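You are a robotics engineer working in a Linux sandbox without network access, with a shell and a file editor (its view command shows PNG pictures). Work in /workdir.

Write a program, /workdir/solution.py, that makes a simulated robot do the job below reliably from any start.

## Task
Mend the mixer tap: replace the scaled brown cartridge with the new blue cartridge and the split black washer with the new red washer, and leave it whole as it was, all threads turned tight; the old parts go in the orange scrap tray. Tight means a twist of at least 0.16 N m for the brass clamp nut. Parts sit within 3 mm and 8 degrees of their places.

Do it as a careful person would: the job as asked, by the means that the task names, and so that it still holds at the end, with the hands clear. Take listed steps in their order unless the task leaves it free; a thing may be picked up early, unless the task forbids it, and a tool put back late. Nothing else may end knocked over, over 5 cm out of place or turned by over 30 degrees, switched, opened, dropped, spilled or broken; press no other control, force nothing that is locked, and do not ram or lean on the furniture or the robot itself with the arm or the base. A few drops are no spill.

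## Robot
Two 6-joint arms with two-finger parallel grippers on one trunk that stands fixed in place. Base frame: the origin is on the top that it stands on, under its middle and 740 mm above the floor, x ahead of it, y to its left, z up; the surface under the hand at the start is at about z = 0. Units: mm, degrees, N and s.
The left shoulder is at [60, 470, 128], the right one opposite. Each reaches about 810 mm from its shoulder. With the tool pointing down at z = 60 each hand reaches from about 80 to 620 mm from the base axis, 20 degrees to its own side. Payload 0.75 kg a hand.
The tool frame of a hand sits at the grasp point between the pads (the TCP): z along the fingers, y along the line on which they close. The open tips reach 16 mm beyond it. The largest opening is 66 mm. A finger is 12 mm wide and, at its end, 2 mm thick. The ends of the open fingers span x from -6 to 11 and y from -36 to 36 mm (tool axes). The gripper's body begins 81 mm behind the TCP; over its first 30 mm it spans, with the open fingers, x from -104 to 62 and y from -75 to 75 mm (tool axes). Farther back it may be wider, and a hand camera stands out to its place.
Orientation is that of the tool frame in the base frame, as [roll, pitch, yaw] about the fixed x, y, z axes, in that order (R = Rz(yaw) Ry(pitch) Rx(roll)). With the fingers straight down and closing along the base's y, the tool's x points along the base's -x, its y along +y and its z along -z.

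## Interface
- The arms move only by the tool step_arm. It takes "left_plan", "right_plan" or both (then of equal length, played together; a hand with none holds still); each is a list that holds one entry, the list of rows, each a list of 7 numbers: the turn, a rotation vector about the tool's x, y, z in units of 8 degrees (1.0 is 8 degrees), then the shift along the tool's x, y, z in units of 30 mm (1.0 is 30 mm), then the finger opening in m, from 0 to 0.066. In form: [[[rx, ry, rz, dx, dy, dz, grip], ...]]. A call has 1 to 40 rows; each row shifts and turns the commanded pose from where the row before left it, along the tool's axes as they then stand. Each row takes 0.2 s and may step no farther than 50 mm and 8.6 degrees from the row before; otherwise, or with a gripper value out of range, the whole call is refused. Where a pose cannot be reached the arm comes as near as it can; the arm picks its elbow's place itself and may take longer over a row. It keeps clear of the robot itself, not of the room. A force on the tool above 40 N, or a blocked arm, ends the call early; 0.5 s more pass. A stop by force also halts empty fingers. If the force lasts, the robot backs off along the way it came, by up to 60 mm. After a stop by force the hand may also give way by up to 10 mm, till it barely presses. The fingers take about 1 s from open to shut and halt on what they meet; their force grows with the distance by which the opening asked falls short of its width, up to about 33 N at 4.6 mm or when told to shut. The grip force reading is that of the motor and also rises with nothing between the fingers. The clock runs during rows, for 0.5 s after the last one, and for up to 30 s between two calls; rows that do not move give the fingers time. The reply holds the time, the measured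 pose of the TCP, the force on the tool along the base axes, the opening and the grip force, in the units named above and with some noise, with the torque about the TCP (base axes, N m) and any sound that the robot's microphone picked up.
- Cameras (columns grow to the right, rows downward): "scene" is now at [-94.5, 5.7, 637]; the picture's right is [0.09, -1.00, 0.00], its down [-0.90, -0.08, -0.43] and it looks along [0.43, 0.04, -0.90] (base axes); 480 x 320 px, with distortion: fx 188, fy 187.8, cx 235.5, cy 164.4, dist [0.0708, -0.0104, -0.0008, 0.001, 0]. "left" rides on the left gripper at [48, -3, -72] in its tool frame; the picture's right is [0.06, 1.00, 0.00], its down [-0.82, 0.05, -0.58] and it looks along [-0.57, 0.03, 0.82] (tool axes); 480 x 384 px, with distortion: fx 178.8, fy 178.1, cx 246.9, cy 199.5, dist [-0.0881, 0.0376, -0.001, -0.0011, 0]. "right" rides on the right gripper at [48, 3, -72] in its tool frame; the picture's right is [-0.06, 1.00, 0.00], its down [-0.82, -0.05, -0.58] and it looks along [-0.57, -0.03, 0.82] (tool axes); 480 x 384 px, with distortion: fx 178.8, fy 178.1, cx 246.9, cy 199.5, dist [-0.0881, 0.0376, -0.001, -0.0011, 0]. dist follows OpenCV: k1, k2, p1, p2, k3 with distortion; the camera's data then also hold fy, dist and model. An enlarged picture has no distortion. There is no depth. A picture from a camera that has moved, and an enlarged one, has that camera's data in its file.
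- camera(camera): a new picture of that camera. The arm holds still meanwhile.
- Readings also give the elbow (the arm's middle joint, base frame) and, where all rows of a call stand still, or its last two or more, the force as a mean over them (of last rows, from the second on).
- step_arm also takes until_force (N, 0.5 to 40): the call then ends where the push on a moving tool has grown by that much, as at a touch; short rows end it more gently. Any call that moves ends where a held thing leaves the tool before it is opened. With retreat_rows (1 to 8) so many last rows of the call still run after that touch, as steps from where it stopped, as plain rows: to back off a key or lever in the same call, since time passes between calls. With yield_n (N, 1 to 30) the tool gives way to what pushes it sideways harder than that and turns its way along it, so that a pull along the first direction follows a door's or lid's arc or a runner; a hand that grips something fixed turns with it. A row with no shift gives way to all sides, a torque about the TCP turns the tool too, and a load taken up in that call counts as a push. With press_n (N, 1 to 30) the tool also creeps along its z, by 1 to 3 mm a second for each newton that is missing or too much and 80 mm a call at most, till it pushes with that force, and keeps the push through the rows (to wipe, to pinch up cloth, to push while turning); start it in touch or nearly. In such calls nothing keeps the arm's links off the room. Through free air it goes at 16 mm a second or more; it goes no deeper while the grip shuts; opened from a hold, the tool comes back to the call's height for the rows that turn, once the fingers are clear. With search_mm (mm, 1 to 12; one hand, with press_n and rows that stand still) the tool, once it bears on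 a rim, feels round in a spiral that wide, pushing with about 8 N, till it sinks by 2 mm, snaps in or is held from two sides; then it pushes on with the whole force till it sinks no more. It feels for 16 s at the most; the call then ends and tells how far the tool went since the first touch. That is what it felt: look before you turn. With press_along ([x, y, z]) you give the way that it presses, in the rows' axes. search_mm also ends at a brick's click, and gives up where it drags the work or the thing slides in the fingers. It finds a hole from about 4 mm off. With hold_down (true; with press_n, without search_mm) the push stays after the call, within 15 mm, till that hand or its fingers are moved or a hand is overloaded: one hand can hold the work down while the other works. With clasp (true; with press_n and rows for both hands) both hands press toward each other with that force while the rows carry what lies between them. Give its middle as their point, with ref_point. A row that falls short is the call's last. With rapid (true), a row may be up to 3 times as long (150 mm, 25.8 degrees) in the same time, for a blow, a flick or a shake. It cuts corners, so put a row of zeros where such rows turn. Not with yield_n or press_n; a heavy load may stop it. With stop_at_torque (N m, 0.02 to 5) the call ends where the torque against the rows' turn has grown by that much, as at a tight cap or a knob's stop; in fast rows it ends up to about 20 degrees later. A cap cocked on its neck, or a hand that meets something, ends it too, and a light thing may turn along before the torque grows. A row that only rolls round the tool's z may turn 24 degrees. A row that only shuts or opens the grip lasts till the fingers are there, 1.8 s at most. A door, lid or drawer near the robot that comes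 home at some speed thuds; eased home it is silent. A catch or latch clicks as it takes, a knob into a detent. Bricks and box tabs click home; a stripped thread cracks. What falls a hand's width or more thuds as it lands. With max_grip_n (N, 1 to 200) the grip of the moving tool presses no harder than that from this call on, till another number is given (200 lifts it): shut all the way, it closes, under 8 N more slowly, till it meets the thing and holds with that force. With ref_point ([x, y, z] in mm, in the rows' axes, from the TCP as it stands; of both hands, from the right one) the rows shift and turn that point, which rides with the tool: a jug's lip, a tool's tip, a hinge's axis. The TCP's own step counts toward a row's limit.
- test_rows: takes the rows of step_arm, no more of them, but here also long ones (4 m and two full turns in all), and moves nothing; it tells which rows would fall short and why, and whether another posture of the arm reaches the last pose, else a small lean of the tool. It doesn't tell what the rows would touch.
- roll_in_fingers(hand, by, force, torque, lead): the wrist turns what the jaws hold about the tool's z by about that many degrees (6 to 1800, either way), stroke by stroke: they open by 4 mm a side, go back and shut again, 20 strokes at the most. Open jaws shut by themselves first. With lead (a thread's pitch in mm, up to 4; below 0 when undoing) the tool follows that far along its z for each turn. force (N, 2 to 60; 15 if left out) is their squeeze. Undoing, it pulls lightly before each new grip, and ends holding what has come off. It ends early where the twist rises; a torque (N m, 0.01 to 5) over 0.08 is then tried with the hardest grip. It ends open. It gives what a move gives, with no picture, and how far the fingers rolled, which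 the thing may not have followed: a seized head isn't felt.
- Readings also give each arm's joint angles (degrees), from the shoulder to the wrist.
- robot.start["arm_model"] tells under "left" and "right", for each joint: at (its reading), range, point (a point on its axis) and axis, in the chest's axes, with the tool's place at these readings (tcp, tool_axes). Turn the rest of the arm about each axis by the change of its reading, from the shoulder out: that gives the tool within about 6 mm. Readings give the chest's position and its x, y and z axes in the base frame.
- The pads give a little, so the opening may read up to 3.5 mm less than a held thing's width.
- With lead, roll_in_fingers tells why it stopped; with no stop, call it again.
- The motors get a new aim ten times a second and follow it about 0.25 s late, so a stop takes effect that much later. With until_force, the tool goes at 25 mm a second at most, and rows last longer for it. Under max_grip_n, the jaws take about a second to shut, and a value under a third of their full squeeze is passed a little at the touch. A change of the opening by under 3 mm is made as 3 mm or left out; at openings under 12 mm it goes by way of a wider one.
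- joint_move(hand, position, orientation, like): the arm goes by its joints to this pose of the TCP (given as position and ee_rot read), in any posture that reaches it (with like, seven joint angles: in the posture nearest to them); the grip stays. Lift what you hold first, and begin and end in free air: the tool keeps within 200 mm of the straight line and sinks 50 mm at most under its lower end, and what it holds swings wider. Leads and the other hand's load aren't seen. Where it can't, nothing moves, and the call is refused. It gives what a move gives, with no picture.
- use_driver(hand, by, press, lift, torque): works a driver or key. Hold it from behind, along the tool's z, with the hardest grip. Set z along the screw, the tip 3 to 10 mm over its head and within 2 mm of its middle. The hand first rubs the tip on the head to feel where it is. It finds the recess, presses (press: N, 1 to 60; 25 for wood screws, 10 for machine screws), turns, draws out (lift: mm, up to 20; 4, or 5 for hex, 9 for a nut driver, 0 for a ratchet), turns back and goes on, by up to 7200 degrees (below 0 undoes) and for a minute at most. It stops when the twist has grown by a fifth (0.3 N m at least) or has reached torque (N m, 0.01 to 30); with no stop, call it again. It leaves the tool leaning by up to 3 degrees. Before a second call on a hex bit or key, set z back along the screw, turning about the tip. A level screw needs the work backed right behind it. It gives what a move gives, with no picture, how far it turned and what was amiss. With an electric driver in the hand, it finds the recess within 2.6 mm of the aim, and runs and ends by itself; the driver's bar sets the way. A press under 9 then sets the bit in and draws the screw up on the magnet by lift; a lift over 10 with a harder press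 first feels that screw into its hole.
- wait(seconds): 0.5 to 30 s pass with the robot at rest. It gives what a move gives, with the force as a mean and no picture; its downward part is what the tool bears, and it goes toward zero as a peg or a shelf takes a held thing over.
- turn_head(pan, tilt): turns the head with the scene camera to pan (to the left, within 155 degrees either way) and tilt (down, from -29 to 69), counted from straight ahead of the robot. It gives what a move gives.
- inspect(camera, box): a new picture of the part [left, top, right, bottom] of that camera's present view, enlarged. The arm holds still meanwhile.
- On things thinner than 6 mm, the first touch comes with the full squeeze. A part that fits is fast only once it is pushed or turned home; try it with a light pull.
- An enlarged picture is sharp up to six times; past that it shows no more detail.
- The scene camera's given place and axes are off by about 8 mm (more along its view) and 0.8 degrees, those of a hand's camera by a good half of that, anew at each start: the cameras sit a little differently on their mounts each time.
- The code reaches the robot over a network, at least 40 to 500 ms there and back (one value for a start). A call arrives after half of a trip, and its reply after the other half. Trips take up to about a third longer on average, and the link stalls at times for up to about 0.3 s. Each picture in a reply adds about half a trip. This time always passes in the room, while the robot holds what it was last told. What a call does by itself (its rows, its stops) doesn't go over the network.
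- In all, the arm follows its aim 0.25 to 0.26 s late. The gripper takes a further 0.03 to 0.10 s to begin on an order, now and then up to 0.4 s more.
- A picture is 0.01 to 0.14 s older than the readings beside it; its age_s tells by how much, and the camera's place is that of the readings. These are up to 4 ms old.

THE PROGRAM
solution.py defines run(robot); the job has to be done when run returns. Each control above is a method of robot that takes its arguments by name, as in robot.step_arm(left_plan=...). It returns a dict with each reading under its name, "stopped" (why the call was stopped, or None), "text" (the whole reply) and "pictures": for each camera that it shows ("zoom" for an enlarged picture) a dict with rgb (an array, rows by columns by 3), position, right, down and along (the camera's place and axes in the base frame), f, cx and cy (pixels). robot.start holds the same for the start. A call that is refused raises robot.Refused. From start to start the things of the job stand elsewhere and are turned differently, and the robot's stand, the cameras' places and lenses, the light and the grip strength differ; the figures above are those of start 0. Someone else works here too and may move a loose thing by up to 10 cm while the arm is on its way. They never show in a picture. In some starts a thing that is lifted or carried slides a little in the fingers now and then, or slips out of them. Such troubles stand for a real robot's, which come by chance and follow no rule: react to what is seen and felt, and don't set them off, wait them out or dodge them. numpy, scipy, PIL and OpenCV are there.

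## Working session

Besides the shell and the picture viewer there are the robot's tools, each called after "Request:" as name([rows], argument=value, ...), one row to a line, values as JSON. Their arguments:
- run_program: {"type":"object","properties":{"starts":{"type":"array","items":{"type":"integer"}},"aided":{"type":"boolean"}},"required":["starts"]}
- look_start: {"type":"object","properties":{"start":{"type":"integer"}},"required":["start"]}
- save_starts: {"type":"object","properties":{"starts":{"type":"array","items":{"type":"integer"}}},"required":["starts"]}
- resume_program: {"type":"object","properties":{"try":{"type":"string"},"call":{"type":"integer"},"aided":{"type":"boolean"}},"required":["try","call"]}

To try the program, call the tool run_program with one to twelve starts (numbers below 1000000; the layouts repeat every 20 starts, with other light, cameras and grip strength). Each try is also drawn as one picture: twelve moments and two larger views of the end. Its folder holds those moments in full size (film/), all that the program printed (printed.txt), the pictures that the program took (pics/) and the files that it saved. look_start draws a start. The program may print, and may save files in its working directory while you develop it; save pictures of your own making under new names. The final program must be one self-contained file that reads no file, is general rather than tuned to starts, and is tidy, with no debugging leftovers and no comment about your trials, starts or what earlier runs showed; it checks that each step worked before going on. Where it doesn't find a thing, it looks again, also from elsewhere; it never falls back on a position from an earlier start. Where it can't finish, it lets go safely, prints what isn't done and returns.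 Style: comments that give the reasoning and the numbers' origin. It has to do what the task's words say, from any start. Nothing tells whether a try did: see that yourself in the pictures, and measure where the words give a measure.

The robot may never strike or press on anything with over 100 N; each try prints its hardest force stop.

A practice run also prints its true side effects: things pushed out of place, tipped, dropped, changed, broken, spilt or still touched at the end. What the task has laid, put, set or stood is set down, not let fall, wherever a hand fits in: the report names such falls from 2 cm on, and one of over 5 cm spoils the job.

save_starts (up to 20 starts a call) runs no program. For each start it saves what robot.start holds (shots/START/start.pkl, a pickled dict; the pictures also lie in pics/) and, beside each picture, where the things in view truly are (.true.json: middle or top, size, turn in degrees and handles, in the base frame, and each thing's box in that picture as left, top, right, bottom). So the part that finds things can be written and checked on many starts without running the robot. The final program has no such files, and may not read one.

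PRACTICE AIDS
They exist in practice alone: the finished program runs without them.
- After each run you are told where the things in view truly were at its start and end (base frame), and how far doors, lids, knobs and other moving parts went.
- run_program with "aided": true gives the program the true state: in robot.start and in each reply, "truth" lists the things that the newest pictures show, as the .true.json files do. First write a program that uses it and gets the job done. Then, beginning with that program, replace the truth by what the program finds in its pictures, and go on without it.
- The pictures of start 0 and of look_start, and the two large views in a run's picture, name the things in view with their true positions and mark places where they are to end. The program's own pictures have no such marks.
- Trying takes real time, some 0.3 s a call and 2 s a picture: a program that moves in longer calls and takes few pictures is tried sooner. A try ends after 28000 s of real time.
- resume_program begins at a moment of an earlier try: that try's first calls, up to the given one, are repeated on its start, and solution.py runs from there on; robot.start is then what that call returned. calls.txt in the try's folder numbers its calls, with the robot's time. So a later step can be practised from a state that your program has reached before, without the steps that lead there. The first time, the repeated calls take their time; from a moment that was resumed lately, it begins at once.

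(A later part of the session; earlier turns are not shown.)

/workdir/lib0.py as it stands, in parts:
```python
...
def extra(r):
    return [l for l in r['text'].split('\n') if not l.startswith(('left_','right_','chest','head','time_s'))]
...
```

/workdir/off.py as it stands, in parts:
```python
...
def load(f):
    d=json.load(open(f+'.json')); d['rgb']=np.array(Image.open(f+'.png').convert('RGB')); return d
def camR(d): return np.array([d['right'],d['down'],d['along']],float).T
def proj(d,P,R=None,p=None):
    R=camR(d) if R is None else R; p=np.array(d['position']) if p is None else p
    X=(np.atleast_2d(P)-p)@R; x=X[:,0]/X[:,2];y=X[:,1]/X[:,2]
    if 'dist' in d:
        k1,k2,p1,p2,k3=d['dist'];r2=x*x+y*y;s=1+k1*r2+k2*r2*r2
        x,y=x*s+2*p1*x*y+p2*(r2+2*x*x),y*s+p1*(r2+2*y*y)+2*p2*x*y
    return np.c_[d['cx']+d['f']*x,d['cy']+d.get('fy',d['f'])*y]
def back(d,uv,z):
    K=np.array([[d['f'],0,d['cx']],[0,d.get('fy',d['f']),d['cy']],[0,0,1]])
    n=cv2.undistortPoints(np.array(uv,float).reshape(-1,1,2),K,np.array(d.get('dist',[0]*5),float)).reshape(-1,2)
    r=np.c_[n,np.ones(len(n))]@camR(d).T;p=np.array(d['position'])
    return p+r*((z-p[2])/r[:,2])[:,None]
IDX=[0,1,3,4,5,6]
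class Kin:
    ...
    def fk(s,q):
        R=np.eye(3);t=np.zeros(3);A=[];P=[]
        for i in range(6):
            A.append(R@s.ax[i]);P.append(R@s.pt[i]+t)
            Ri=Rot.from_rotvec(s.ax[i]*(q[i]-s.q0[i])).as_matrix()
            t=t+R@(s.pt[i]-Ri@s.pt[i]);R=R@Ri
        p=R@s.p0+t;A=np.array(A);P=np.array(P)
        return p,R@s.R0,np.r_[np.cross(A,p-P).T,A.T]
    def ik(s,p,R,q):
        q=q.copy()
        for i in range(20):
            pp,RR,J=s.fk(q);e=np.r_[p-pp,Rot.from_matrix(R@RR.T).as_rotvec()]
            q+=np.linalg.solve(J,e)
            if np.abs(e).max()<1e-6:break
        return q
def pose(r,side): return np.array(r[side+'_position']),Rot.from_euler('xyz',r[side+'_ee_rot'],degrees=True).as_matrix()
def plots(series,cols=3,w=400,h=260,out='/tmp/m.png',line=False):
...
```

View /tmp/m.png

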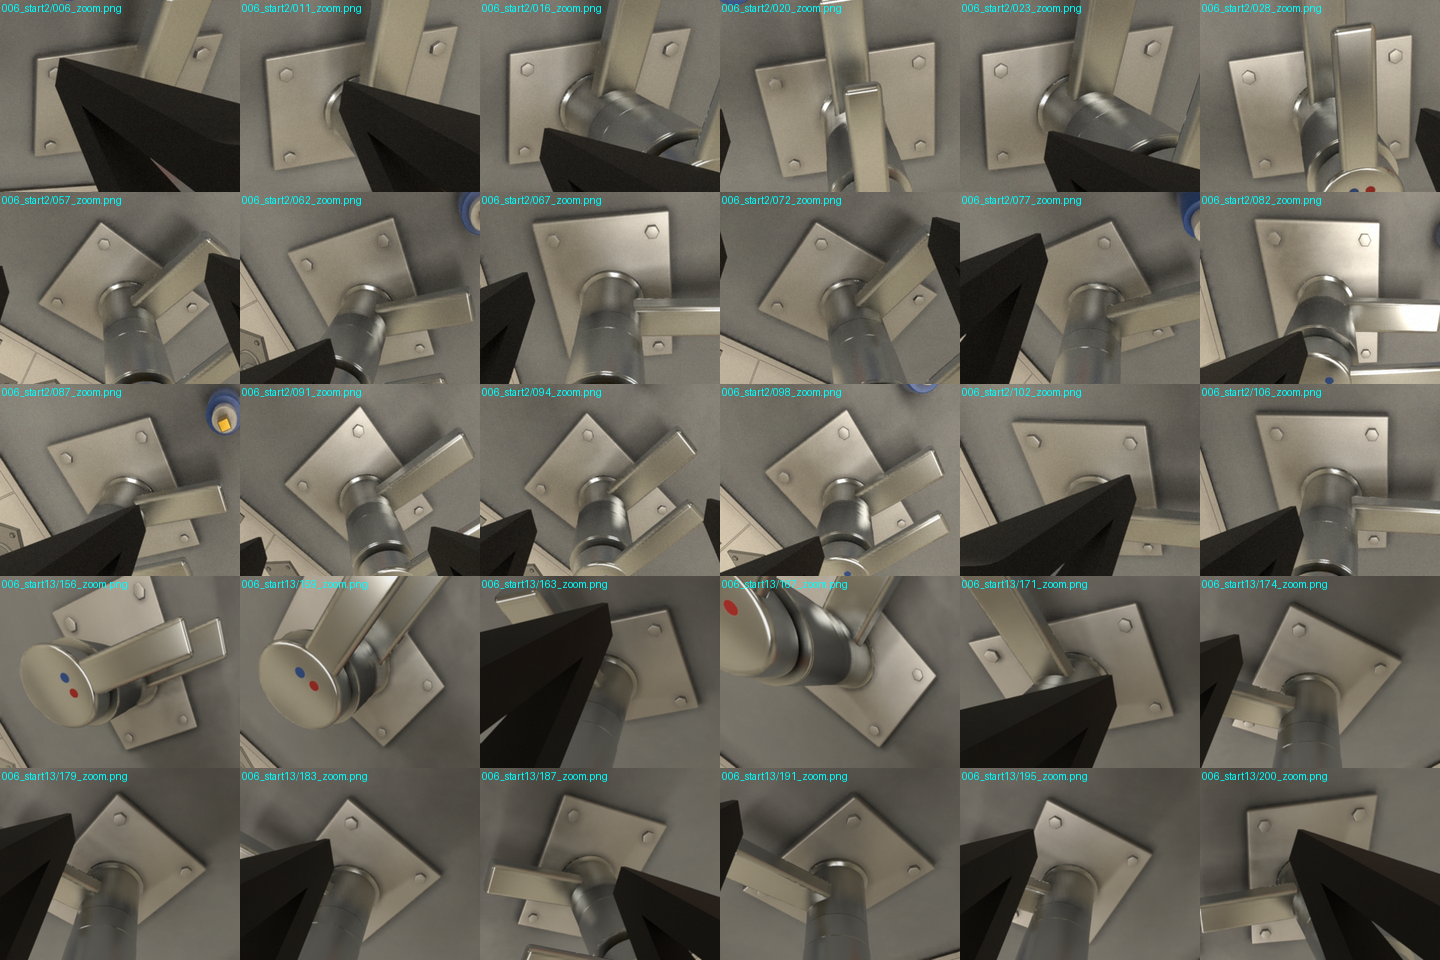

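```bash
cd /workdir; cat > a2.py <<'EOF'
from off import *
import sys
from scipy.ndimage import map_coordinates as mc
from scipy.optimize import least_squares
def plate_pts(a=55,b=75,h=6,n=30):
    P=[];N=[]
    t=np.linspace(-.94,.94,n)
    for sx in(-1,1):
        P+=[np.c_[np.full(n,sx*a),t*b,np.full(n,h)],np.c_[t*a,np.full(n,sx*b),np.full(n,h)]]
        N+=[np.tile([sx,0,0],(n,1)),np.tile([0,sx,0],(n,1))]
    return np.concatenate(P),np.concatenate(N).astype(float)
def normals(d,P,N,R,p):
    T=np.cross([0,0,1.],N);u=proj(d,P,R,p);t=proj(d,P+T*.1,R,p)-u;n=np.c_[t[:,1],-t[:,0]];n/=np.linalg.norm(n,axis=1)[:,None]
    n*=np.sign(((proj(d,P+N*.1,R,p)-u)*n).sum(1))[:,None];return u,n
def visible(P,c,tap):
    # tap column + spout + lever
    t=np.linspace(0.01,1,80)[:,None,None];X=P+t*(c-P)-tap
    col=(np.hypot(X[...,0],X[...,1])<30)&(X[...,2]<160)
    sp=(np.abs(X[...,1])<19)&(X[...,0]<0)&(X[...,0]>-130)&(X[...,2]>30)&(X[...,2]<70)
    lv=(np.abs(X[...,1])<13)&(X[...,0]<0)&(X[...,0]>-90)&(X[...,2]>135)&(X[...,2]<160)
    return ~(col|sp|lv).any(0)
def fit(d,tap,R,p,dims=(55,75,6),draw=None):
    P,N=plate_pts(*dims);P=P+tap
    g=cv2.GaussianBlur(d['rgb'].astype(np.float32).mean(2),(0,0),1.0);lg=np.log(g+10)
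    dark=cv2.dilate((cv2.GaussianBlur(g,(0,0),2)<38).astype(np.uint8),np.ones((9,9)))>0
    g2=cv2.GaussianBlur(lg,(0,0),2);gx=cv2.Sobel(g2,cv2.CV_32F,1,0)/8*~dark;gy=cv2.Sobel(g2,cv2.CV_32F,0,1)/8*~dark
    best=None;v=visible(P,p,tap)
    for yaw in np.arange(-9,9.1,1.5):
        Q=Rot.from_euler('z',yaw,degrees=True).as_matrix();R2=Q@R;p2=Q@(p-tap)+tap
        u,n=normals(d,P[v],N[v],R2,p2);S=np.zeros((161,161),np.float32);GX=np.pad(gx,300);GY=np.pad(gy,300)
        for (a,b),(nx,ny) in zip(np.round(u).astype(int)+300,n):
            if 80<=a<1000 and 80<=b<900:S+=np.clip(-(GX[b-80:b+81,a-80:a+81]*nx+GY[b-80:b+81,a-80:a+81]*ny),0,.04)
        k=np.unravel_index(S.argmax(),S.shape)
        if best is None or S[k]>best[0]:best=(S[k],R2,p2,k[1]-80,k[0]-80)
    _,R,p,du,dv=best;z=(tap-p)@R[:,2];p=p-(R[:,0]*du+R[:,1]*dv)*z/d['f']
    for L in(8,5,3,2.5):
        v=visible(P,p,tap);u,n=normals(d,P[v],N[v],R,p);s=np.arange(-L-1,L+1.01,.5)
        X=u[:,None]+s[None,:,None]*n[:,None];pr=mc(g,[X[...,1],X[...,0]],order=1,cval=np.nan);gr=-(pr[:,2:]-pr[:,:-2])
        ok=np.isfinite(gr).all(1);gr=np.nan_to_num(gr);k=np.clip(gr.argmax(1),1,gr.shape[1]-2);i=np.arange(len(k));a,b,c=gr[i,k-1],gr[i,k],gr[i,k+1]
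        ok&=(b>3)&(b>=a)&(b>=c);o=s[1:-1][k]+.25*(a-c)/(a-2*b+c-1e-9);m=u+o[:,None]*n
        ok&=~dark[np.clip(m[:,1],0,383).astype(int),np.clip(m[:,0],0,479).astype(int)]
        Pk,nk,mk=P[v][ok],n[ok],m[ok];Nk=N[v][ok]
        def ap(x):
            Q=Rot.from_rotvec(x[:3],degrees=True).as_matrix();return Q@R,Q@(p-tap)+tap+x[3:]
        def res(x): return np.r_[((proj(d,Pk,*ap(x))-mk)*nk).sum(1),x*.03]
        o=least_squares(res,np.zeros(6),loss='cauchy',f_scale=L/6);R,p=ap(o.x)
    e=o.fun[:-6];inl=np.abs(e)<1
    C=np.linalg.inv(o.jac.T@o.jac)
    if draw is not None:
        im=d['rgb'].copy()
        for q,g_ in zip(mk,inl):cv2.circle(im,tuple(np.round(q).astype(int)),1,(0,255,0) if g_ else (255,0,0),-1)
        draw.append(im)
    return R,p,Pk[inl]-tap,nk[inl],mk[inl],np.sqrt(np.mean(e[inl]**2)),np.sqrt(np.diag(C))*.3
if __name__=='__main__':
  for run in sys.argv[1:]:
    st,tap,data=pickle.load(open(run+'/data.pkl','rb'));out=[];ims=[]
    for side,r,z,cp,cR in data:
        R0,p0=camR(z),z['position'];R,p,P,n,m,rms,sd=fit(z,tap,R0,p0,draw=ims)
        tp,tR=pose(r,side);Q=R@R0.T;tp2=Q@(tp-p0)+p
        out.append((side,r,{k:v for k,v in z.items() if k!='rgb'},R,p,P,n,m,rms,sd,cp,cR))
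        if run==sys.argv[1]:print(side[0],np.array(r[side+'_joint angles'])[IDX],'rot',Rot.from_matrix(Q).as_rotvec(degrees=True),'tcp',tp2-tp,len(P),'%.2f'%rms,sd[:2])
    pickle.dump((st,tap,out),open(run+'/fit.pkl','wb'))
    if run==sys.argv[1]:Image.fromarray(np.vstack([np.hstack(ims[i:i+3]) for i in(3,15)])).save('/tmp/m.png')
EOF
python3 a2.py runs/006_start0 runs/006_start2 runs/006_start13
```

```text
r [77.   1.9 99.3 -0.2 78.5 77.1] rot [ 2.1  -0.6   3.49] tcp [ 2.24  6.26 -6.91] 36 0.17 [1.71 8.61]
r [73.9 -6.9 97.1 -2.4 85.4 74. ] rot [ 1.51 -0.31  3.61] tcp [-5.56  4.42  7.27] 77 0.25 [0.14 0.16]
r [ 80.6  22.7  56.7  -0.5 100.3  80.5] rot [1.52 1.45 3.73] tcp [18.48  6.53  9.32] 54 0.20 [0.18 0.23]
r [74.7  3.1 93.  -6.2 82.8 75.5] rot [ -0.45 -10.35   2.71] tcp [-33.05  12.74 -21.69] 43 0.24 [1.01 8.6 ]
r [75.3 20.4 63.1 -0.3 96.1 75.3] rot [2.38 0.49 4.06] tcp [ 3.72  0.95 -2.86] 38 0.24 [2.8  8.95]
r [73.6 26.7 53.3 -0.2 99.6 73.8] rot [-0.69  2.18  3.75] tcp [17.35 16.25  8.3 ] 54 0.17 [9.59 0.19]
r [65.9  3.4 95.  -0.1 81.7 66. ] rot [ 0.85 -1.04  3.55] tcp [ -4.96  11.09 -10.08] 40 0.17 [8.99 3.04]
r [75.7  5.6 84.6 -8.5 90.8 75.1] rot [ 1.13 -3.72  3.73] tcp [-12.97   6.08 -12.36] 44 0.22 [1.2  9.06]
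r [71.1  3.4 84.9 -0.6 91.9 71.3] rot [ 1.83 -2.37  3.72] tcp [-13.01   4.48   1.21] 61 0.20 [0.35 0.88]
r [65.9  9.6 77.9 -0.3 99.9 66.1] rot [-0.17 -2.21  3.69] tcp [-12.38  14.76 -11.64] 42 0.12 [8.03 5.69]
r [78.9 25.1 59.1 -0.3 95.4 93.1] rot [ 2.41 -0.67  4.28] tcp [ 1.44 -3.18 -6.47] 40 0.19 [3.7  8.02]
r [ 72.6  -2.2  98.3   3.3  81.5 103.2] rot [ 1.35 -2.    3.44] tcp [ -4.91   5.77 -13.92] 42 0.18 [3.97 8.6 ]
r [ 75.8   7.6  81.3  -0.2  90.8 124.3] rot [ 3.7  -4.48  4.39] tcp [-17.54  -9.35 -11.17] 51 0.19 [0.83 4.07]
r [ 71.6  30.4  43.2  -2.8 108.4 116.4] rot [-14.72  -6.12   3.6 ] tcp [-29.44  66.56 -23.75] 41 0.15 [5.22 4.18]
r [74.2 18.3 69.2 -0.4 93.6 71.3] rot [0.68 3.34 3.36] tcp [ 7.34 10.93 14.23] 51 0.21 [0.94 0.84]
r [69.3  3.5 89.9  3.5 90.4 57.5] rot [ 2.1  -1.44  3.45] tcp [-3.34  8.37 -7.42] 46 0.20 [2.94 8.75]
r [ 81.7  27.1  49.8  -0.2 103.2  55.5] rot [2.01 0.75 3.92] tcp [-4.3   6.49  8.16] 81 0.24 [0.26 0.21]
r [64.   1.4 90.8 -0.4 87.4 80.7] rot [2.62 0.24 3.89] tcp [  6.31   2.87 -10.05] 50 0.15 [4.43 8.47]
r [ 70.8  -1.7 101.1  -0.4  80.7  79.7] rot [ 0.28 -2.89  3.07] tcp [ -8.51  12.76 -13.15] 41 0.22 [5.98 7.14]
r [76.2 21.4 62.7 -0.4 95.3 85.9] rot [1.51 2.42 3.66] tcp [23.71  5.89  9.33] 53 0.23 [0.27 0.26]
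r [66.  10.6 78.9 -0.1 91.6 69.6] rot [5.84 6.62 4.4 ] tcp [ 29.24  -7.58 -12.17] 46 0.20 [4.34 8.83]
r [ 77.2  -4.5 104.6  -0.1  71.9  97.2] rot [ 1.36 -2.14  3.21] tcp [ -3.43   6.1  -11.46] 41 0.22 [3.41 8.49]
r [77.1 11.6 77.2 -0.3 91.  92.3] rot [0.44 1.21 3.63] tcp [-0.36  9.13 10.44] 73 0.21 [0.29 0.21]
r [ 78.6   6.6  82.1  -2.1  87.5 141.9] rot [0.24 1.22 3.63] tcp [-1.1   4.25 11.27] 79 0.13 [0.23 0.15]
l [67.9 -2.  95.8 -0.1 86.5 67.8] rot [-0.68  0.21 -2.01] tcp [4.91 4.96 0.4 ] 58 0.31 [0.42 0.39]
l [71.2 25.5 59.5  1.7 99.  71.5] rot [-0.69  0.87 -1.26] tcp [11.8   3.99  7.24] 45 0.31 [9.04 0.25]
l [ 75.8  -0.2 104.1  -0.2  75.5  75.6] rot [ 1.14 -1.24 -1.2 ] tcp [-6.62 -2.39  7.94] 73 0.19 [0.11 0.13]
l [82.8 21.1 64.5 -7.2 97.5 81.6] rot [ 9.66 -1.35 -0.49] tcp [  5.62 -39.89   5.87] 49 0.24 [6.72 0.21]
l [78.7 17.9 71.  -0.9 92.1 79. ] rot [ 1.79 -1.37 -0.58] tcp [-7.28 -6.96  7.39] 77 0.22 [0.2  0.13]
l [70.1 -0.8 95.3  3.5 84.5 69.5] rot [ 1.55 -1.14 -1.09] tcp [-5.69 -2.27  9.93] 62 0.19 [0.13 0.14]
l [ 73.5   1.3 103.7  -0.3  74.6  73.6] rot [ 1.57 -1.27 -1.24] tcp [-6.78 -3.29  8.42] 51 0.22 [0.99 1.66]
l [76.4  6.2 85.7  2.5 87.2 75.9] rot [ 1.73 -1.2  -0.82] tcp [-6.55 -5.65  9.41] 60 0.24 [0.24 0.17]
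l [63.6  2.  86.3  0.  92.  63.5] rot [ 1.09 -1.55 -0.98] tcp [-7.54  0.82  9.43] 76 0.24 [0.14 0.21]
l [60.1  1.1 93.7  7.9 82.2 59. ] rot [ 1.19 -1.48 -1.28] tcp [-7.05  1.71  8.97] 76 0.23 [0.13 0.21]
l [ 74.4   0.  100.1  -0.4  79.6  80.1] rot [ 1.48 -1.07 -1.15] tcp [-5.91 -4.19  9.6 ] 68 0.18 [0.1  0.11]
l [74.5 17.3 69.2 -6.1 98.6 80.3] rot [ 1.55  8.7  -0.59] tcp [31.28 -8.37 25.76] 46 0.35 [0.71 1.34]
l [65.9  2.2 93.1 -0.6 85.3 53. ] rot [ 0.79 -2.01 -1.22] tcp [-8.71  2.73  7.04] 65 0.29 [0.15 0.26]
l [ 69.1  29.1  46.1   3.4 110.  124.1] rot [-1.07 -0.04 -0.4 ] tcp [2.44 0.01 8.48] 86 0.20 [0.3  0.24]
l [ 71.   21.   67.1  -0.2  93.1 110. ] rot [ 0.75  0.38 -1.16] tcp [16.37 -6.53  8.02] 55 0.17 [8.96 0.22]
l [82.5 25.5 56.5 -1.9 95.6 82. ] rot [ 0.89 -1.22 -0.47] tcp [10.47 -4.05  7.17] 55 0.27 [0.16 0.25]
l [ 80.1  26.   58.2  -0.6  95.7 142.1] rot [ 0.09  1.91 -0.74] tcp [ 7.97 -6.86 18.95] 53 0.22 [0.68 3.16]
l [ 77.8  -1.1 104.9  -5.9  70.5 123.2] rot [ 0.59  2.36 -1.37] tcp [14.31 -6.63  4.83] 39 0.21 [0.5  9.13]
l [80.9 17.2 65.5 -0.6 97.2 77.8] rot [ 1.23 -1.69 -0.5 ] tcp [-8.52 -4.64  7.22] 82 0.33 [0.17 0.12]
l [73.4  1.1 90.7  1.2 91.2 76.3] rot [ 2.2  -0.37 -0.8 ] tcp [-3.49 -7.03 13.23] 44 0.24 [1.49 2.73]
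l [ 77.8  18.7  68.7  -0.3  92.4 140.9] rot [-0.73 -1.01 -0.79] tcp [-0.77 -3.53  8.05] 83 0.25 [0.33 0.21]
l [76.3 13.8 75.7  6.6 86.1 74.5] rot [ 1.56 -1.58 -0.77] tcp [-7.26 -4.71  7.01] 88 0.19 [0.13 0.1 ]
l [75.3  6.2 83.8 -0.2 90.6 14.2] rot [ 0.5  -2.44 -1.23] tcp [-6.3   8.13  5.29] 72 0.40 [0.22 0.26]
l [ 66.5   8.2  92.2   4.   88.1 -33.4] rot [ 2.91 -3.45 -1.54] tcp [-4.2  -0.47 -0.26] 35 0.45 [8.46 2.39]
```

View /tmp/m.png

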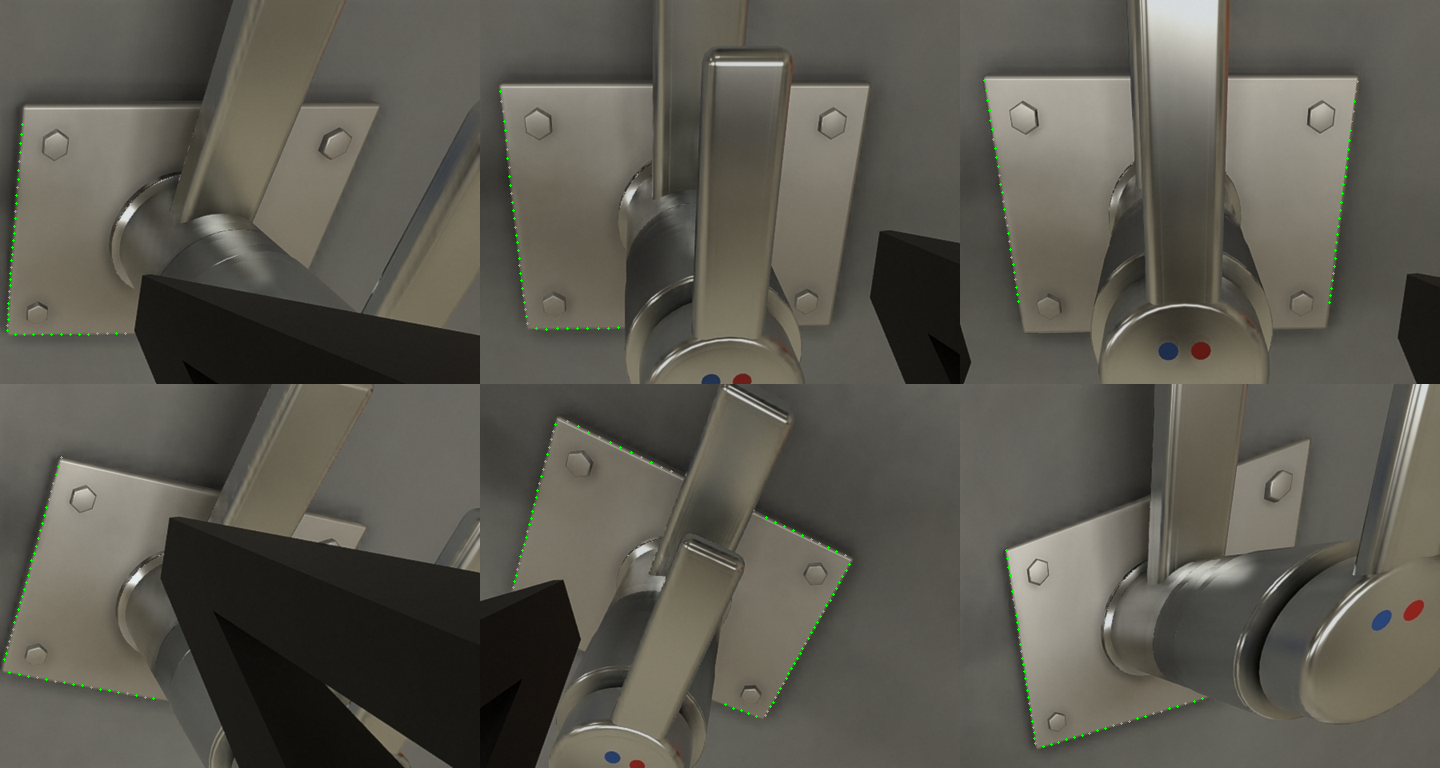

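```bash
cd /workdir; cat > a3.py <<'EOF'
from off import *
from scipy.optimize import least_squares
st,tap,data=pickle.load(open('runs/006_start0/data.pkl','rb'))
d=data[5][2];R,p=camR(d),d['position']
m=np.array([[24.5,77.5],[397.5,79],[65,332],[366,327]])
def f(x):
    Q=Rot.from_rotvec(x[:3],degrees=True).as_matrix();a=x[6]
    P=tap+np.array([[-a,-75,6],[-a,75,6],[a,-75,6],[a,75,6]])
    return (proj(d,P,Q@R,p+x[3:6])-m).ravel()
o=least_squares(f,[0,0,0,0,0,0,55.]);print(o.x,o.fun)
d=dict(d);Q=Rot.from_rotvec(o.x[:3],degrees=True).as_matrix();RR=Q@R
d.update(position=p+o.x[3:6],right=RR[:,0],down=RR[:,1],along=RR[:,2]);print(d['position'])
print(back(d,[[208,351],[241,350],[223,304]],156)-tap, back(d,[[64,117],[362,116],[88,307],[342,303]],10)-tap,back(d,[[148,215],[280,212]],6)-tap)
EOF
python3 a3.py
```

```text
[ 2.46  1.07  3.96  2.28 -3.99  9.73 54.39] [ 0.45  0.56  0.39 -0.6  -0.56 -0.08 -0.48  0.11]
[153.08  -6.79 301.93]
[[ -6.39  -5.62 156.  ]
 [ -6.5    2.66 156.  ]
 [-18.7   -1.81 156.  ]] [[-40.96 -60.87  10.  ]
 [-41.14  60.95  10.  ]
 [ 40.07 -61.15  10.  ]
 [ 39.9   60.83  10.  ]] [[ -1.18 -30.05   6.  ]
 [ -2.01  29.19   6.  ]]
```

```bash
cd /workdir; python3 - <<'EOF'
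s=open('a2.py').read()
s=s.replace("    for L in(8,5,3,2.5):\n","""    for L in(20,10,3,2.5):
""").replace("k=np.clip(gr.argmax(1),1,gr.shape[1]-2);","""
        if L>5:
            side=(np.arange(len(P))//30)[v];tt=np.tile(np.linspace(0,1,30),4)[v];W=gr.shape[1];gc=np.clip(gr,0,10)
            for sd in range(4):
                I=np.where(side==sd)[0]
                if len(I)==0:continue
                a_,b_=np.meshgrid(np.arange(W),np.arange(W));a_=a_.ravel();b_=b_.ravel()
                K=np.round(a_[:,None]+(b_-a_)[:,None]*tt[I]).astype(int);kb=K[(gc[I[None,:],K].sum(1)-.01*np.abs(a_-b_)).argmax()]
                gr[I]*=np.abs(np.arange(W)[None]-kb[:,None])<=4
        k=np.clip(gr.argmax(1),1,gr.shape[1]-2);""").replace("f_scale=L/6","f_scale=L/5").replace("gr=np.nan_to_num(gr);\n","gr=np.nan_to_num(gr)\n")
open('a2.py','w').write(s)
EOF
python3 a2.py runs/006_start0 runs/006_start2 runs/006_start13 | awk 'NR<=24'
```

```text
r [77.   1.9 99.3 -0.2 78.5 77.1] rot [2.13 0.01 3.53] tcp [-4.56  4.33  5.03] 56 0.19 [0.17 0.14]
r [73.9 -6.9 97.1 -2.4 85.4 74. ] rot [ 1.47 -0.23  3.61] tcp [-5.3   4.57  7.57] 77 0.24 [0.13 0.15]
r [ 80.6  22.7  56.7  -0.5 100.3  80.5] rot [1.51 1.46 3.73] tcp [18.5   6.55  9.33] 54 0.20 [0.17 0.22]
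r [74.7  3.1 93.  -6.2 82.8 75.5] rot [1.02 0.35 3.58] tcp [-4.08  6.01  8.23] 79 0.27 [0.15 0.15]
r [75.3 20.4 63.1 -0.3 96.1 75.3] rot [ 2.59 -0.44  4.23] tcp [ 0.76 -0.39 -5.47] 38 0.24 [2.62 8.96]
r [73.6 26.7 53.3 -0.2 99.6 73.8] rot [-0.58  2.2   3.74] tcp [17.5  15.77  8.33] 54 0.17 [9.61 0.18]
r [65.9  3.4 95.  -0.1 81.7 66. ] rot [ 1.96 -0.51  3.57] tcp [-4.26  4.31  6.76] 65 0.23 [0.21 0.35]
r [75.7  5.6 84.6 -8.5 90.8 75.1] rot [ 1.43 -1.36  3.89] tcp [-10.52   4.04   2.24] 59 0.23 [0.43 1.36]
r [71.1  3.4 84.9 -0.6 91.9 71.3] rot [ 1.85 -2.43  3.73] tcp [-13.17   4.4    1.  ] 61 0.20 [0.34 0.84]
r [65.9  9.6 77.9 -0.3 99.9 66.1] rot [ 0.51 -2.09  3.69] tcp [-12.83  10.62   5.26] 51 0.16 [1.22 1.2 ]
r [78.9 25.1 59.1 -0.3 95.4 93.1] rot [ 3.09 -2.43  4.81] tcp [-5.11 -6.76 -9.42] 39 0.17 [3.34 8.12]
r [ 72.6  -2.2  98.3   3.3  81.5 103.2] rot [ 1.27 -2.03  3.43] tcp [ -5.04   6.03 -13.81] 42 0.17 [3.92 8.62]
r [ 75.8   7.6  81.3  -0.2  90.8 124.3] rot [1.99 2.04 3.84] tcp [ 3.05 -0.62 11.95] 48 0.14 [1.14 3.4 ]
r [ 71.6  30.4  43.2  -2.8 108.4 116.4] rot [3.68 1.35 4.01] tcp [ 2.42 -8.74  8.71] 85 0.11 [0.33 0.21]
r [74.2 18.3 69.2 -0.4 93.6 71.3] rot [0.64 1.3  3.54] tcp [ 0.32 10.21  9.42] 69 0.26 [0.24 0.17]
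r [69.3  3.5 89.9  3.5 90.4 57.5] rot [ 2.68 -0.38  3.56] tcp [-5.72  3.98  5.13] 64 0.19 [0.19 0.19]
r [ 81.7  27.1  49.8  -0.2 103.2  55.5] rot [2.03 0.74 3.92] tcp [-4.32  6.44  8.16] 81 0.24 [0.24 0.17]
r [64.   1.4 90.8 -0.4 87.4 80.7] rot [ 1.63 -0.77  3.61] tcp [-4.79  3.16  8.34] 77 0.19 [0.19 0.27]
r [ 70.8  -1.7 101.1  -0.4  80.7  79.7] rot [ 0.38 -2.76  3.07] tcp [ -8.16  12.51 -13.14] 41 0.21 [6.04 7.08]
r [76.2 21.4 62.7 -0.4 95.3 85.9] rot [2.38 2.4  3.69] tcp [24.2  2.3  9. ] 52 0.22 [3.04 0.23]
r [66.  10.6 78.9 -0.1 91.6 69.6] rot [ 2.5  -4.29  3.77] tcp [-18.45   1.82   2.  ] 60 0.17 [0.37 1.32]
r [ 77.2  -4.5 104.6  -0.1  71.9  97.2] rot [1.16 0.05 3.24] tcp [-3.06  4.46  8.54] 78 0.23 [0.12 0.12]
r [77.1 11.6 77.2 -0.3 91.  92.3] rot [0.42 1.24 3.64] tcp [-0.27  9.21 10.52] 73 0.21 [0.28 0.2 ]
r [ 78.6   6.6  82.1  -2.1  87.5 141.9] rot [0.26 1.2  3.63] tcp [-1.16  4.13 11.21] 79 0.13 [0.23 0.14]
```

```bash
cd /workdir; python3 - <<'EOF'
s=open('a2.py').read()
a=s.index("    for yaw in np.arange");b=s.index("    _,R,p,du,dv=best")
s=s[:a]+"""    GX=np.pad(gx[::2,::2],150);GY=np.pad(gy[::2,::2],150);side=(np.arange(len(P))//30)[v]
    for yaw in np.arange(-8,8.1,2):
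        Q=Rot.from_euler('z',yaw,degrees=True).as_matrix();R2=Q@R;p2=Q@(p-tap)+tap
        u,n=normals(d,P[v],N[v],R2,p2);S=np.zeros((4,81,81),np.float32)
        for (a,b),(nx,ny),k in zip(np.round(u/2).astype(int)+150,n,side):
            if 40<=a<490 and 40<=b<450:S[k]+=np.clip(-(GX[b-40:b+41,a-40:a+41]*nx+GY[b-40:b+41,a-40:a+41]*ny),0,.03)
        S=sum(cv2.GaussianBlur(cv2.dilate(x**2,np.ones((9,9))),(0,0),2)**.5 for x in S)
        k=np.unravel_index(S.argmax(),S.shape)
        if best is None or S[k]>best[0]:best=(S[k],R2,p2,2*(k[1]-40),2*(k[0]-40))
"""+s[b:]
open('a2.py','w').write(s)
EOF
python3 a2.py runs/006_start0 runs/006_start2 runs/006_start13 | awk '{n=split($0,a," "); print}' | cut -c1-140
```

```text
r [77.   1.9 99.3 -0.2 78.5 77.1] rot [2.13 0.01 3.54] tcp [-4.56  4.33  5.03] 56 0.19 [0.17 0.14]
r [73.9 -6.9 97.1 -2.4 85.4 74. ] rot [ 1.47 -0.23  3.61] tcp [-5.28  4.58  7.59] 77 0.24 [0.13 0.15]
r [ 80.6  22.7  56.7  -0.5 100.3  80.5] rot [1.37 0.44 3.82] tcp [-3.76  6.9   7.86] 92 0.33 [0.21 0.13]
r [74.7  3.1 93.  -6.2 82.8 75.5] rot [1.02 0.34 3.58] tcp [-4.13  6.    8.22] 79 0.28 [0.16 0.16]
r [75.3 20.4 63.1 -0.3 96.1 75.3] rot [0.13 1.42 3.65] tcp [ 0.73 12.62  9.59] 84 0.28 [0.2  0.14]
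r [73.6 26.7 53.3 -0.2 99.6 73.8] rot [-0.32  2.05  3.75] tcp [ 4.2  14.64  8.49] 80 0.20 [0.38 0.16]
r [65.9  3.4 95.  -0.1 81.7 66. ] rot [ 1.9  -0.42  3.57] tcp [-3.99  4.45  6.99] 65 0.23 [0.22 0.35]
r [75.7  5.6 84.6 -8.5 90.8 75.1] rot [ 1.42 -1.36  3.89] tcp [-10.52   4.08   2.25] 59 0.23 [0.43 1.39]
r [71.1  3.4 84.9 -0.6 91.9 71.3] rot [ 1.78 -2.4   3.74] tcp [-13.04   4.65   1.11] 60 0.20 [0.38 0.9 ]
r [65.9  9.6 77.9 -0.3 99.9 66.1] rot [ 0.5  -1.97  3.69] tcp [-12.35  10.69   5.5 ] 51 0.16 [1.22 1.18]
r [78.9 25.1 59.1 -0.3 95.4 93.1] rot [1.75 0.19 3.85] tcp [-3.55  4.    7.22] 84 0.29 [0.15 0.1 ]
r [ 72.6  -2.2  98.3   3.3  81.5 103.2] rot [ 0.35 -4.49  3.22] tcp [-12.86   8.83 -14.9 ] 43 0.19 [2.97 8.88]
r [ 75.8   7.6  81.3  -0.2  90.8 124.3] rot [1.99 2.06 3.84] tcp [ 3.11 -0.61 12.  ] 48 0.14 [1.14 3.4 ]
r [ 71.6  30.4  43.2  -2.8 108.4 116.4] rot [3.62 1.34 4.02] tcp [ 2.38 -8.49  8.72] 84 0.11 [0.33 0.21]
r [74.2 18.3 69.2 -0.4 93.6 71.3] rot [0.59 1.32 3.53] tcp [ 0.36 10.39  9.5 ] 69 0.26 [0.24 0.17]
r [69.3  3.5 89.9  3.5 90.4 57.5] rot [ 2.68 -0.38  3.57] tcp [-5.7   3.99  5.14] 64 0.20 [0.19 0.19]
r [ 81.7  27.1  49.8  -0.2 103.2  55.5] rot [2.03 0.74 3.92] tcp [-4.3   6.4   8.16] 81 0.24 [0.24 0.17]
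r [64.   1.4 90.8 -0.4 87.4 80.7] rot [ 1.64 -0.79  3.61] tcp [-4.86  3.09  8.29] 77 0.19 [0.19 0.27]
r [ 70.8  -1.7 101.1  -0.4  80.7  79.7] rot [1.6  0.15 3.5 ] tcp [-3.41  4.5   7.26] 65 0.24 [0.18 0.26]
r [76.2 21.4 62.7 -0.4 95.3 85.9] rot [-0.97  1.92  3.44] tcp [ 2.77 16.36  9.24] 81 0.28 [0.33 0.19]
r [66.  10.6 78.9 -0.1 91.6 69.6] rot [ 2.5  -4.28  3.77] tcp [-18.41   1.81   2.02] 60 0.17 [0.37 1.32]
r [ 77.2  -4.5 104.6  -0.1  71.9  97.2] rot [1.16 0.05 3.25] tcp [-3.05  4.47  8.56] 78 0.23 [0.12 0.12]
r [77.1 11.6 77.2 -0.3 91.  92.3] rot [0.42 1.24 3.63] tcp [-0.29  9.21 10.52] 73 0.21 [0.28 0.2 ]
r [ 78.6   6.6  82.1  -2.1  87.5 141.9] rot [0.25 1.21 3.63] tcp [-1.12  4.18 11.23] 79 0.13 [0.23 0.14]
l [67.9 -2.  95.8 -0.1 86.5 67.8] rot [ 0.69 -1.86 -1.27] tcp [-7.91  1.28  6.8 ] 73 0.39 [0.17 0.2 ]
l [71.2 25.5 59.5  1.7 99.  71.5] rot [ 3.15  0.83 -1.09] tcp [  0.12 -10.91   9.73] 73 0.33 [0.27 0.17]
l [ 75.8  -0.2 104.1  -0.2  75.5  75.6] rot [ 1.11 -1.28 -1.18] tcp [-6.73 -2.36  7.76] 73 0.20 [0.11 0.13]
l [82.8 21.1 64.5 -7.2 97.5 81.6] rot [ 1.29 -1.35 -0.52] tcp [-7.84 -5.76  7.25] 82 0.32 [0.17 0.12]
l [78.7 17.9 71.  -0.9 92.1 79. ] rot [ 1.77 -1.38 -0.59] tcp [-7.32 -6.85  7.36] 77 0.22 [0.2  0.12]
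l [70.1 -0.8 95.3  3.5 84.5 69.5] rot [ 1.51 -1.17 -1.12] tcp [-5.71 -2.06  9.78] 61 0.20 [0.13 0.14]
l [ 73.5   1.3 103.7  -0.3  74.6  73.6] rot [ 1.73 -1.35 -1.18] tcp [-7.01 -3.84  8.34] 49 0.22 [0.95 1.62]
l [76.4  6.2 85.7  2.5 87.2 75.9] rot [ 1.17  2.84 -0.85] tcp [ 5.75 -3.52 24.36] 55 0.21 [0.32 3.9 ]
l [63.6  2.  86.3  0.  92.  63.5] rot [ 1.09 -1.54 -0.98] tcp [-7.48  0.81  9.41] 77 0.26 [0.13 0.2 ]
l [60.1  1.1 93.7  7.9 82.2 59. ] rot [ 1.17 -1.52 -1.28] tcp [-7.18  1.76  8.88] 77 0.25 [0.13 0.2 ]
l [ 74.4   0.  100.1  -0.4  79.6  80.1] rot [ 1.48 -1.03 -1.19] tcp [-5.76 -4.12  9.69] 68 0.18 [0.09 0.1 ]
l [74.5 17.3 69.2 -6.1 98.6 80.3] rot [ 2.32 -1.01 -0.57] tcp [-6.44 -9.92  9.65] 71 0.22 [0.18 0.15]
l [65.9  2.2 93.1 -0.6 85.3 53. ] rot [ 0.79 -2.01 -1.22] tcp [-8.7   2.71  7.03] 65 0.28 [0.14 0.25]
l [ 69.1  29.1  46.1   3.4 110.  124.1] rot [-1.05 -0.06 -0.41] tcp [ 2.36 -0.11  8.48] 86 0.20 [0.28 0.23]
l [ 71.   21.   67.1  -0.2  93.1 110. ] rot [ 2.68  0.22 -0.95] tcp [  0.87 -13.98   8.6 ] 76 0.21 [0.51 0.22]
l [82.5 25.5 56.5 -1.9 95.6 82. ] rot [ 0.88 -1.67 -0.55] tcp [-8.87 -3.85  6.31] 91 0.28 [0.1  0.07]
l [ 80.1  26.   58.2  -0.6  95.7 142.1] rot [ 0.04  2.09 -0.76] tcp [ 8.64 -6.6  19.47] 53 0.22 [0.67 3.09]
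l [ 77.8  -1.1 104.9  -5.9  70.5 123.2] rot [ 0.74 -0.55 -1.3 ] tcp [-2.75 -6.77 11.27] 54 0.24 [0.36 3.8 ]
l [80.9 17.2 65.5 -0.6 97.2 77.8] rot [ 1.21 -1.7  -0.5 ] tcp [-8.54 -4.56  7.21] 82 0.33 [0.14 0.1 ]
l [73.4  1.1 90.7  1.2 91.2 76.3] rot [ 1.74 -0.91 -0.87] tcp [-5.13 -5.18 11.  ] 55 0.22 [0.18 0.26]
l [ 77.8  18.7  68.7  -0.3  92.4 140.9] rot [-0.64 -1.03 -0.8 ] tcp [-0.82 -3.87  8.02] 83 0.24 [0.31 0.2 ]
l [76.3 13.8 75.7  6.6 86.1 74.5] rot [ 1.49 -1.63 -0.77] tcp [-7.41 -4.44  6.87] 88 0.20 [0.13 0.1 ]
l [75.3  6.2 83.8 -0.2 90.6 14.2] rot [ 1.41 -1.72 -0.95] tcp [-4.2   4.22  8.55] 69 0.20 [0.18 0.2 ]
l [ 66.5   8.2  92.2   4.   88.1 -33.4] rot [17.17 12.3  -5.95] tcp [ 50.61 -41.16  21.34] 34 0.44 [1.71 6.76]
```

```bash
cd /workdir; cat > a4.py <<'EOF'
from off import *
from scipy.optimize import least_squares
def dots(z):
    im=cv2.GaussianBlur(z['rgb'].astype(np.float32),(0,0),1);r,g,b=im.transpose(2,0,1);out=[]
    for m in((b-r)/(b+r+10)>.12,(r-g)/(r+g+10)>.25):
        n,lab,s,c=cv2.connectedComponentsWithStats(m.astype(np.uint8));out.append([(c[i],s[i,4]) for i in range(1,n) if 60<s[i,4]<1500 and s[i,0]>1 and s[i,1]>1 and s[i,0]+s[i,2]<479 and s[i,1]+s[i,3]<383])
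    for cb,ab in out[0]:
        for cr,ar in out[1]:
            if .7<ab/ar<1.4 and 1.2<np.linalg.norm(cb-cr)/np.sqrt(ab)<2.8:return np.array([cb,cr])
obs=[];G=[]
for run in('runs/006_start0','runs/006_start2','runs/006_start13'):
    st,tap,out=pickle.load(open(run+'/fit.pkl','rb'));data=pickle.load(open(run+'/data.pkl','rb'))[2]
    for sd in('right','left'):
        K=Kin(st,sd);G.append(run[-3:]+sd)
        for o,dd in zip(out,data):
            side,r,z,R,p,P,n,m,rms,s,cp,cR=o
            if side!=sd or max(s[:2])>.6:continue
            tp,tR=pose(r,side);q=K.ik(tp,tR,np.radians(np.array(r[side+'_joint angles'])[IDX]));J=K.fk(q)[2];lag=np.degrees(K.ik(cp,cR,q)-q)
            obs.append(dict(g=len(G)-1,z=z,tp=tp,tR=tR,q=q,J=J,lag=lag,P=P,n=n,m=m,dots=dots(dd[2]),tap=tap,side=side,mR=tR.T@camR(z),mp=tR.T@(z['position']-tp)))
print(len(obs),sum(o['dots'] is not None for o in obs))
pickle.dump((G,obs),open('obs.pkl','wb'))
EOF
python3 a4.py; cat > a5.py <<'EOF'
from off import *
from scipy.optimize import least_squares
G,obs=pickle.load(open('obs.pkl','rb'));NG=len(G)
def rv(v):return Rot.from_rotvec(v,degrees=True).as_matrix()
NS=20
def cam(o,x,extra=np.zeros(6)):
    s=x[:NS];g=x[NS+12*o['g']:][:12];J=o['J']
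    grav=-J[2]/500
    dq=g[:6]+s[8:14]*np.clip(o['lag']/.2,-1,1)+s[14:20]*grav
    t=J@np.radians(dq)+np.r_[extra[:3],np.radians(extra[3:])]
    R=Rot.from_rotvec(t[3:]).as_matrix()@o['tR'];p=o['tp']+t[:3]
    return R@rv(g[6:9])@o['mR'],p+R@(o['mp']+g[9:12]),t
def r1(o,x,extra=np.zeros(6)):
    s=x[:NS];R,p,_=cam(o,x,extra);P=o['P']*[1+s[0]/55,1+s[1]/75,1]+[0,0,s[2]]+o['tap']
    e=((proj(o['z'],P,R,p)-o['m'])*o['n']).sum(1)-s[3]
    if o['dots'] is not None: e=np.r_[e,3*(proj(o['z'],o['tap']+np.array([[-6.5+s[4],-4-s[5],156],[-6.5+s[4],4+s[5],156]]),R,p)-o['dots']).ravel()]
    return e
def solve(w):
    pri=np.r_[[.3]*8,w,np.tile([.3]*6+[3]*3+[.3]*3,NG)]
    f=lambda x:np.concatenate([r1(o,x) for o in obs]+[x*pri])
    o=least_squares(f,np.zeros(NS+12*NG),loss='soft_l1',max_nfev=15);x=o.x
    print('cost',o.cost,'shared',x[:8],'back',x[8:14],'sag',x[14:20])
    for k in range(NG):print(G[k],x[NS+12*k:][:12],'rms',np.sqrt(np.mean(np.concatenate([r1(b,x) for b in obs if b['g']==k])**2)))
    return x
x=solve([100]*12)
x=solve([.3]*12)
for k in range(NG):
    T=np.array([cam(o,x)[2] for o in obs if o['g']==k]);T[:,3:]*=57.3;print(G[k],T.mean(0),T.std(0))
for o in obs[:16]:
    e=least_squares(lambda e:np.r_[r1(o,x,e),e*[.3,.3,.3,3,3,3]],np.zeros(6),loss='soft_l1');print(e.x,o['lag'],o['dots'] is not None,np.std(e.fun).round(2))
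EOF
python3 a5.py
```

```text
104 14
cost 3770.34639336243 shared [-0.91 -0.59  0.48  0.21 -1.25 -0.04 -0.    0.  ] back [ 0.02  0.    0.   -0.02 -0.02  0.01] sag [ 0.   -0.09  0.09  0.28 -0.09  0.  ]
rt0right [-0.3  -0.5  -0.1   1.74 -0.77 -2.21 -0.24 -0.8  -1.95 -0.89 -0.33  0.27] rms 1.5643226958711376
rt0left [ 0.95 -0.28 -0.55 -2.05  0.54  0.23 -0.12  1.3   0.48  1.36 -0.91 -0.94] rms 2.465394194796845
rt2right [-0.19 -0.69  0.67  1.65 -0.77  1.78  0.28  0.31  2.02  0.56 -0.35 -0.1 ] rms 0.7082385582785494
rt2left [ 3.07  0.38 -0.36 -6.4  -2.37  0.19  0.28  0.63  0.35  1.74 -0.72 -0.27] rms 2.441898160009076
t13right [-0.47 -0.24 -0.41  1.29  0.76 -0.15 -0.47  0.68 -0.75  0.91  0.82 -0.56] rms 1.9756434943242
t13left [ 0.1   0.65 -0.08 -1.8   0.3  -0.54 -0.39  0.17  1.56 -1.32 -1.13  0.43] rms 1.5106860762810588
cost 2231.453358497345 shared [-0.98 -0.91 -0.85 -0.21 -2.32 -0.08  0.    0.  ] back [ 0.02 -0.01  0.    0.   -0.    0.02] sag [ 0.    0.09  0.21  0.57 -0.07  0.  ]
rt0right [-0.15 -0.78 -0.12  1.6  -0.76 -2.21 -0.18 -0.46 -1.9  -2.99  0.03  1.91] rms 1.0325182452335118
rt0left [ 0.67  0.07 -0.4  -1.8   0.2   0.75 -0.49  0.39  1.08  6.3  -2.85 -4.16] rms 1.0082395717156787
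rt2right [-0.27 -0.63  0.62  1.74 -0.87  2.03  0.37 -0.07  1.71  2.49 -0.18  0.4 ] rms 0.5294417078827729
rt2left [ 2.71  0.73 -0.51 -6.03 -2.54  0.66 -0.12 -0.32  0.96  6.82 -2.53 -2.02] rms 1.3628151468861225
t13right [-0.7   0.12 -0.18  1.56  0.28  0.58  0.12 -0.11 -1.5   4.99  3.3  -3.21] rms 1.5517934346403712
t13left [ 0.33  0.29  0.07 -2.01  0.12 -0.02 -0.63  0.34  1.78 -2.32 -2.07  2.13] rms 1.401795688306126
rt0right [-3.75  2.69  5.02  1.78  1.11  2.1 ] [0.25 0.45 0.62 0.13 0.15 0.23]
rt0left [ 1.52  0.06  0.32  0.59 -1.69  0.1 ] [0.61 0.32 0.42 0.2  0.08 0.2 ]
rt2right [-3.97  1.36 -0.06  1.33  1.33 -2.41] [0.27 0.42 0.46 0.15 0.15 0.19]
rt2left [  3.53 -10.53  -4.15  -0.08  -6.31  -1.94] [2.   0.93 1.09 0.65 0.07 0.77]
t13right [-0.93 -0.06 -0.86  0.29  1.58 -1.37] [0.47 0.32 0.42 0.16 0.04 0.15]
t13left [ 3.91  1.99 -3.81  1.28 -1.66 -0.34] [0.34 0.61 0.46 0.17 0.13 0.3 ]
[-0.99  1.   -0.37  0.04 -0.12 -0.1 ] [-0.13  0.53  0.3   0.31 -0.36 -0.29] False 0.21
[-1.03  0.84 -0.09 -0.1  -0.17 -0.2 ] [-0.26 -0.07 -0.37  0.19  0.16 -0.14] False 0.23
[ 0.31  1.32  0.13 -0.12  0.04 -0.35] [ 0.07  0.78 -1.06  0.57  0.58  0.17] False 0.29
[-1.22  1.08  0.41 -0.12 -0.15 -0.16] [-0.3  -0.65  0.16  0.36 -0.25 -0.47] False 0.25
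[ 0.98  0.98  0.13 -0.17  0.29 -0.29] [-0.07  0.59 -0.79  0.31  0.6  -0.03] False 0.33
[ 0.32  0.01 -0.26 -0.01  0.09 -0.31] [-0.19  0.2  -0.07  0.42  0.15 -0.42] True 0.39
[-0.87 -0.03 -0.27 -0.14 -0.13 -0.08] [ 0.09 -0.17 -0.1   0.04  0.18 -0.11] False 0.24
[-0.32  0.39 -0.22 -0.02 -0.04 -0.24] [-0.28  0.3   0.46  0.32 -0.38  0.08] False 0.22
[-1.23 -1.09  0.63  0.1  -0.18 -0.4 ] [-0.1  -0.05  0.68  0.07 -0.4  -0.25] True 0.25
[ 0.86  0.34  0.08 -0.03  0.13 -0.41] [-0.07 -1.07  0.35  0.48 -0.39 -0.53] False 0.28
[-0.62  0.26 -0.5  -0.03 -0.2  -0.15] [-0.44 -0.54 -0.09  0.23  0.13 -0.66] False 0.25
[ 0.14  1.13  0.12  0.03  0.05 -0.35] [-0.3   0.15 -0.26  0.2  -0.   -0.49] False 0.21
[-0.71  0.74  1.38 -0.46 -0.08 -0.23] [-0.37 -0.64  0.32  0.01 -0.18 -0.25] True 0.28
[-0.97  0.52 -0.1  -0.1  -0.1  -0.1 ] [-0.23 -0.31  0.46  0.43 -0.28 -0.32] False 0.23
[ 1.41  1.3   0.16 -0.26  0.36 -0.34] [ 0.28  0.5  -0.61  0.22  0.22  0.23] False 0.43
[-0.66  0.61  0.14 -0.08  0.   -0.18] [-0.07  0.31 -0.41  0.39  0.12 -0.23] False 0.2
```

```bash
cd /workdir; cat > a1.py <<'EOF'
from off import *
st=pickle.load(open('shots/0/start.pkl','rb'));K=Kin(st,'right')
log=pickle.load(open('runs/005_start0/log.pkl','rb'))
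D=[];W=[];Q=[]
for cp,cR,r in log:
    p,R=pose(r,'right');q=np.radians(np.array(r['right_joint angles'])[IDX])
    q=K.ik(p,R,q);qc=K.ik(cp,cR,q);J=K.fk(q)[2]
    D.append(np.degrees(qc-q));W.append(np.r_[r['right_force'],r['right_moment']]);Q.append(np.degrees(np.r_[q,qc]))
D=np.array(D);W=np.array(W);Q=np.array(Q);A=np.c_[D,np.ones(len(D))]
c=np.linalg.lstsq(A,W,rcond=None)[0];print(c.T,(W-A@c).std(0),W.std(0))
J[:3]/=1000;print(J)
t=np.arange(len(D))
plots([(str(i),(t,Q[:,i]),(t,Q[:,6+i])) for i in range(6)]+[('W%d'%i,(t,W[:,i]),(t,(A@c)[:,i])) for i in range(6)],line=True,w=480,h=240)
EOF
python3 a1.py
```

```text
[[  5.39  -5.32   6.59   1.14   4.63  -0.96  -1.17]
 [ 11.66 -14.89  18.02   4.17  12.52  -2.51  -3.84]
 [  6.14  -2.11  12.     2.14   6.09  -1.28  -1.19]
 [ -0.22   0.12  -0.45  -0.08   0.02   0.01   0.05]
 [  0.33  -0.05   0.2   -0.24   0.1   -0.09   0.05]
 [  0.1    0.01   0.01   0.     0.     0.01   0.02]] [2.33 5.98 3.21 0.2  0.1  0.02] [ 4.96 13.6   5.38  0.32  0.14  0.03]
[[-0.47  0.02 -0.05 -0.19 -0.07  0.  ]
 [ 0.17  0.06 -0.15  0.07 -0.19 -0.  ]
 [ 0.   -0.5  -0.3  -0.    0.    0.  ]
 [ 0.   -0.94 -0.94  0.33 -0.94 -0.  ]
 [ 0.    0.34  0.34  0.93  0.34 -0.01]
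 [ 1.    0.   -0.    0.14 -0.   -1.  ]]
```

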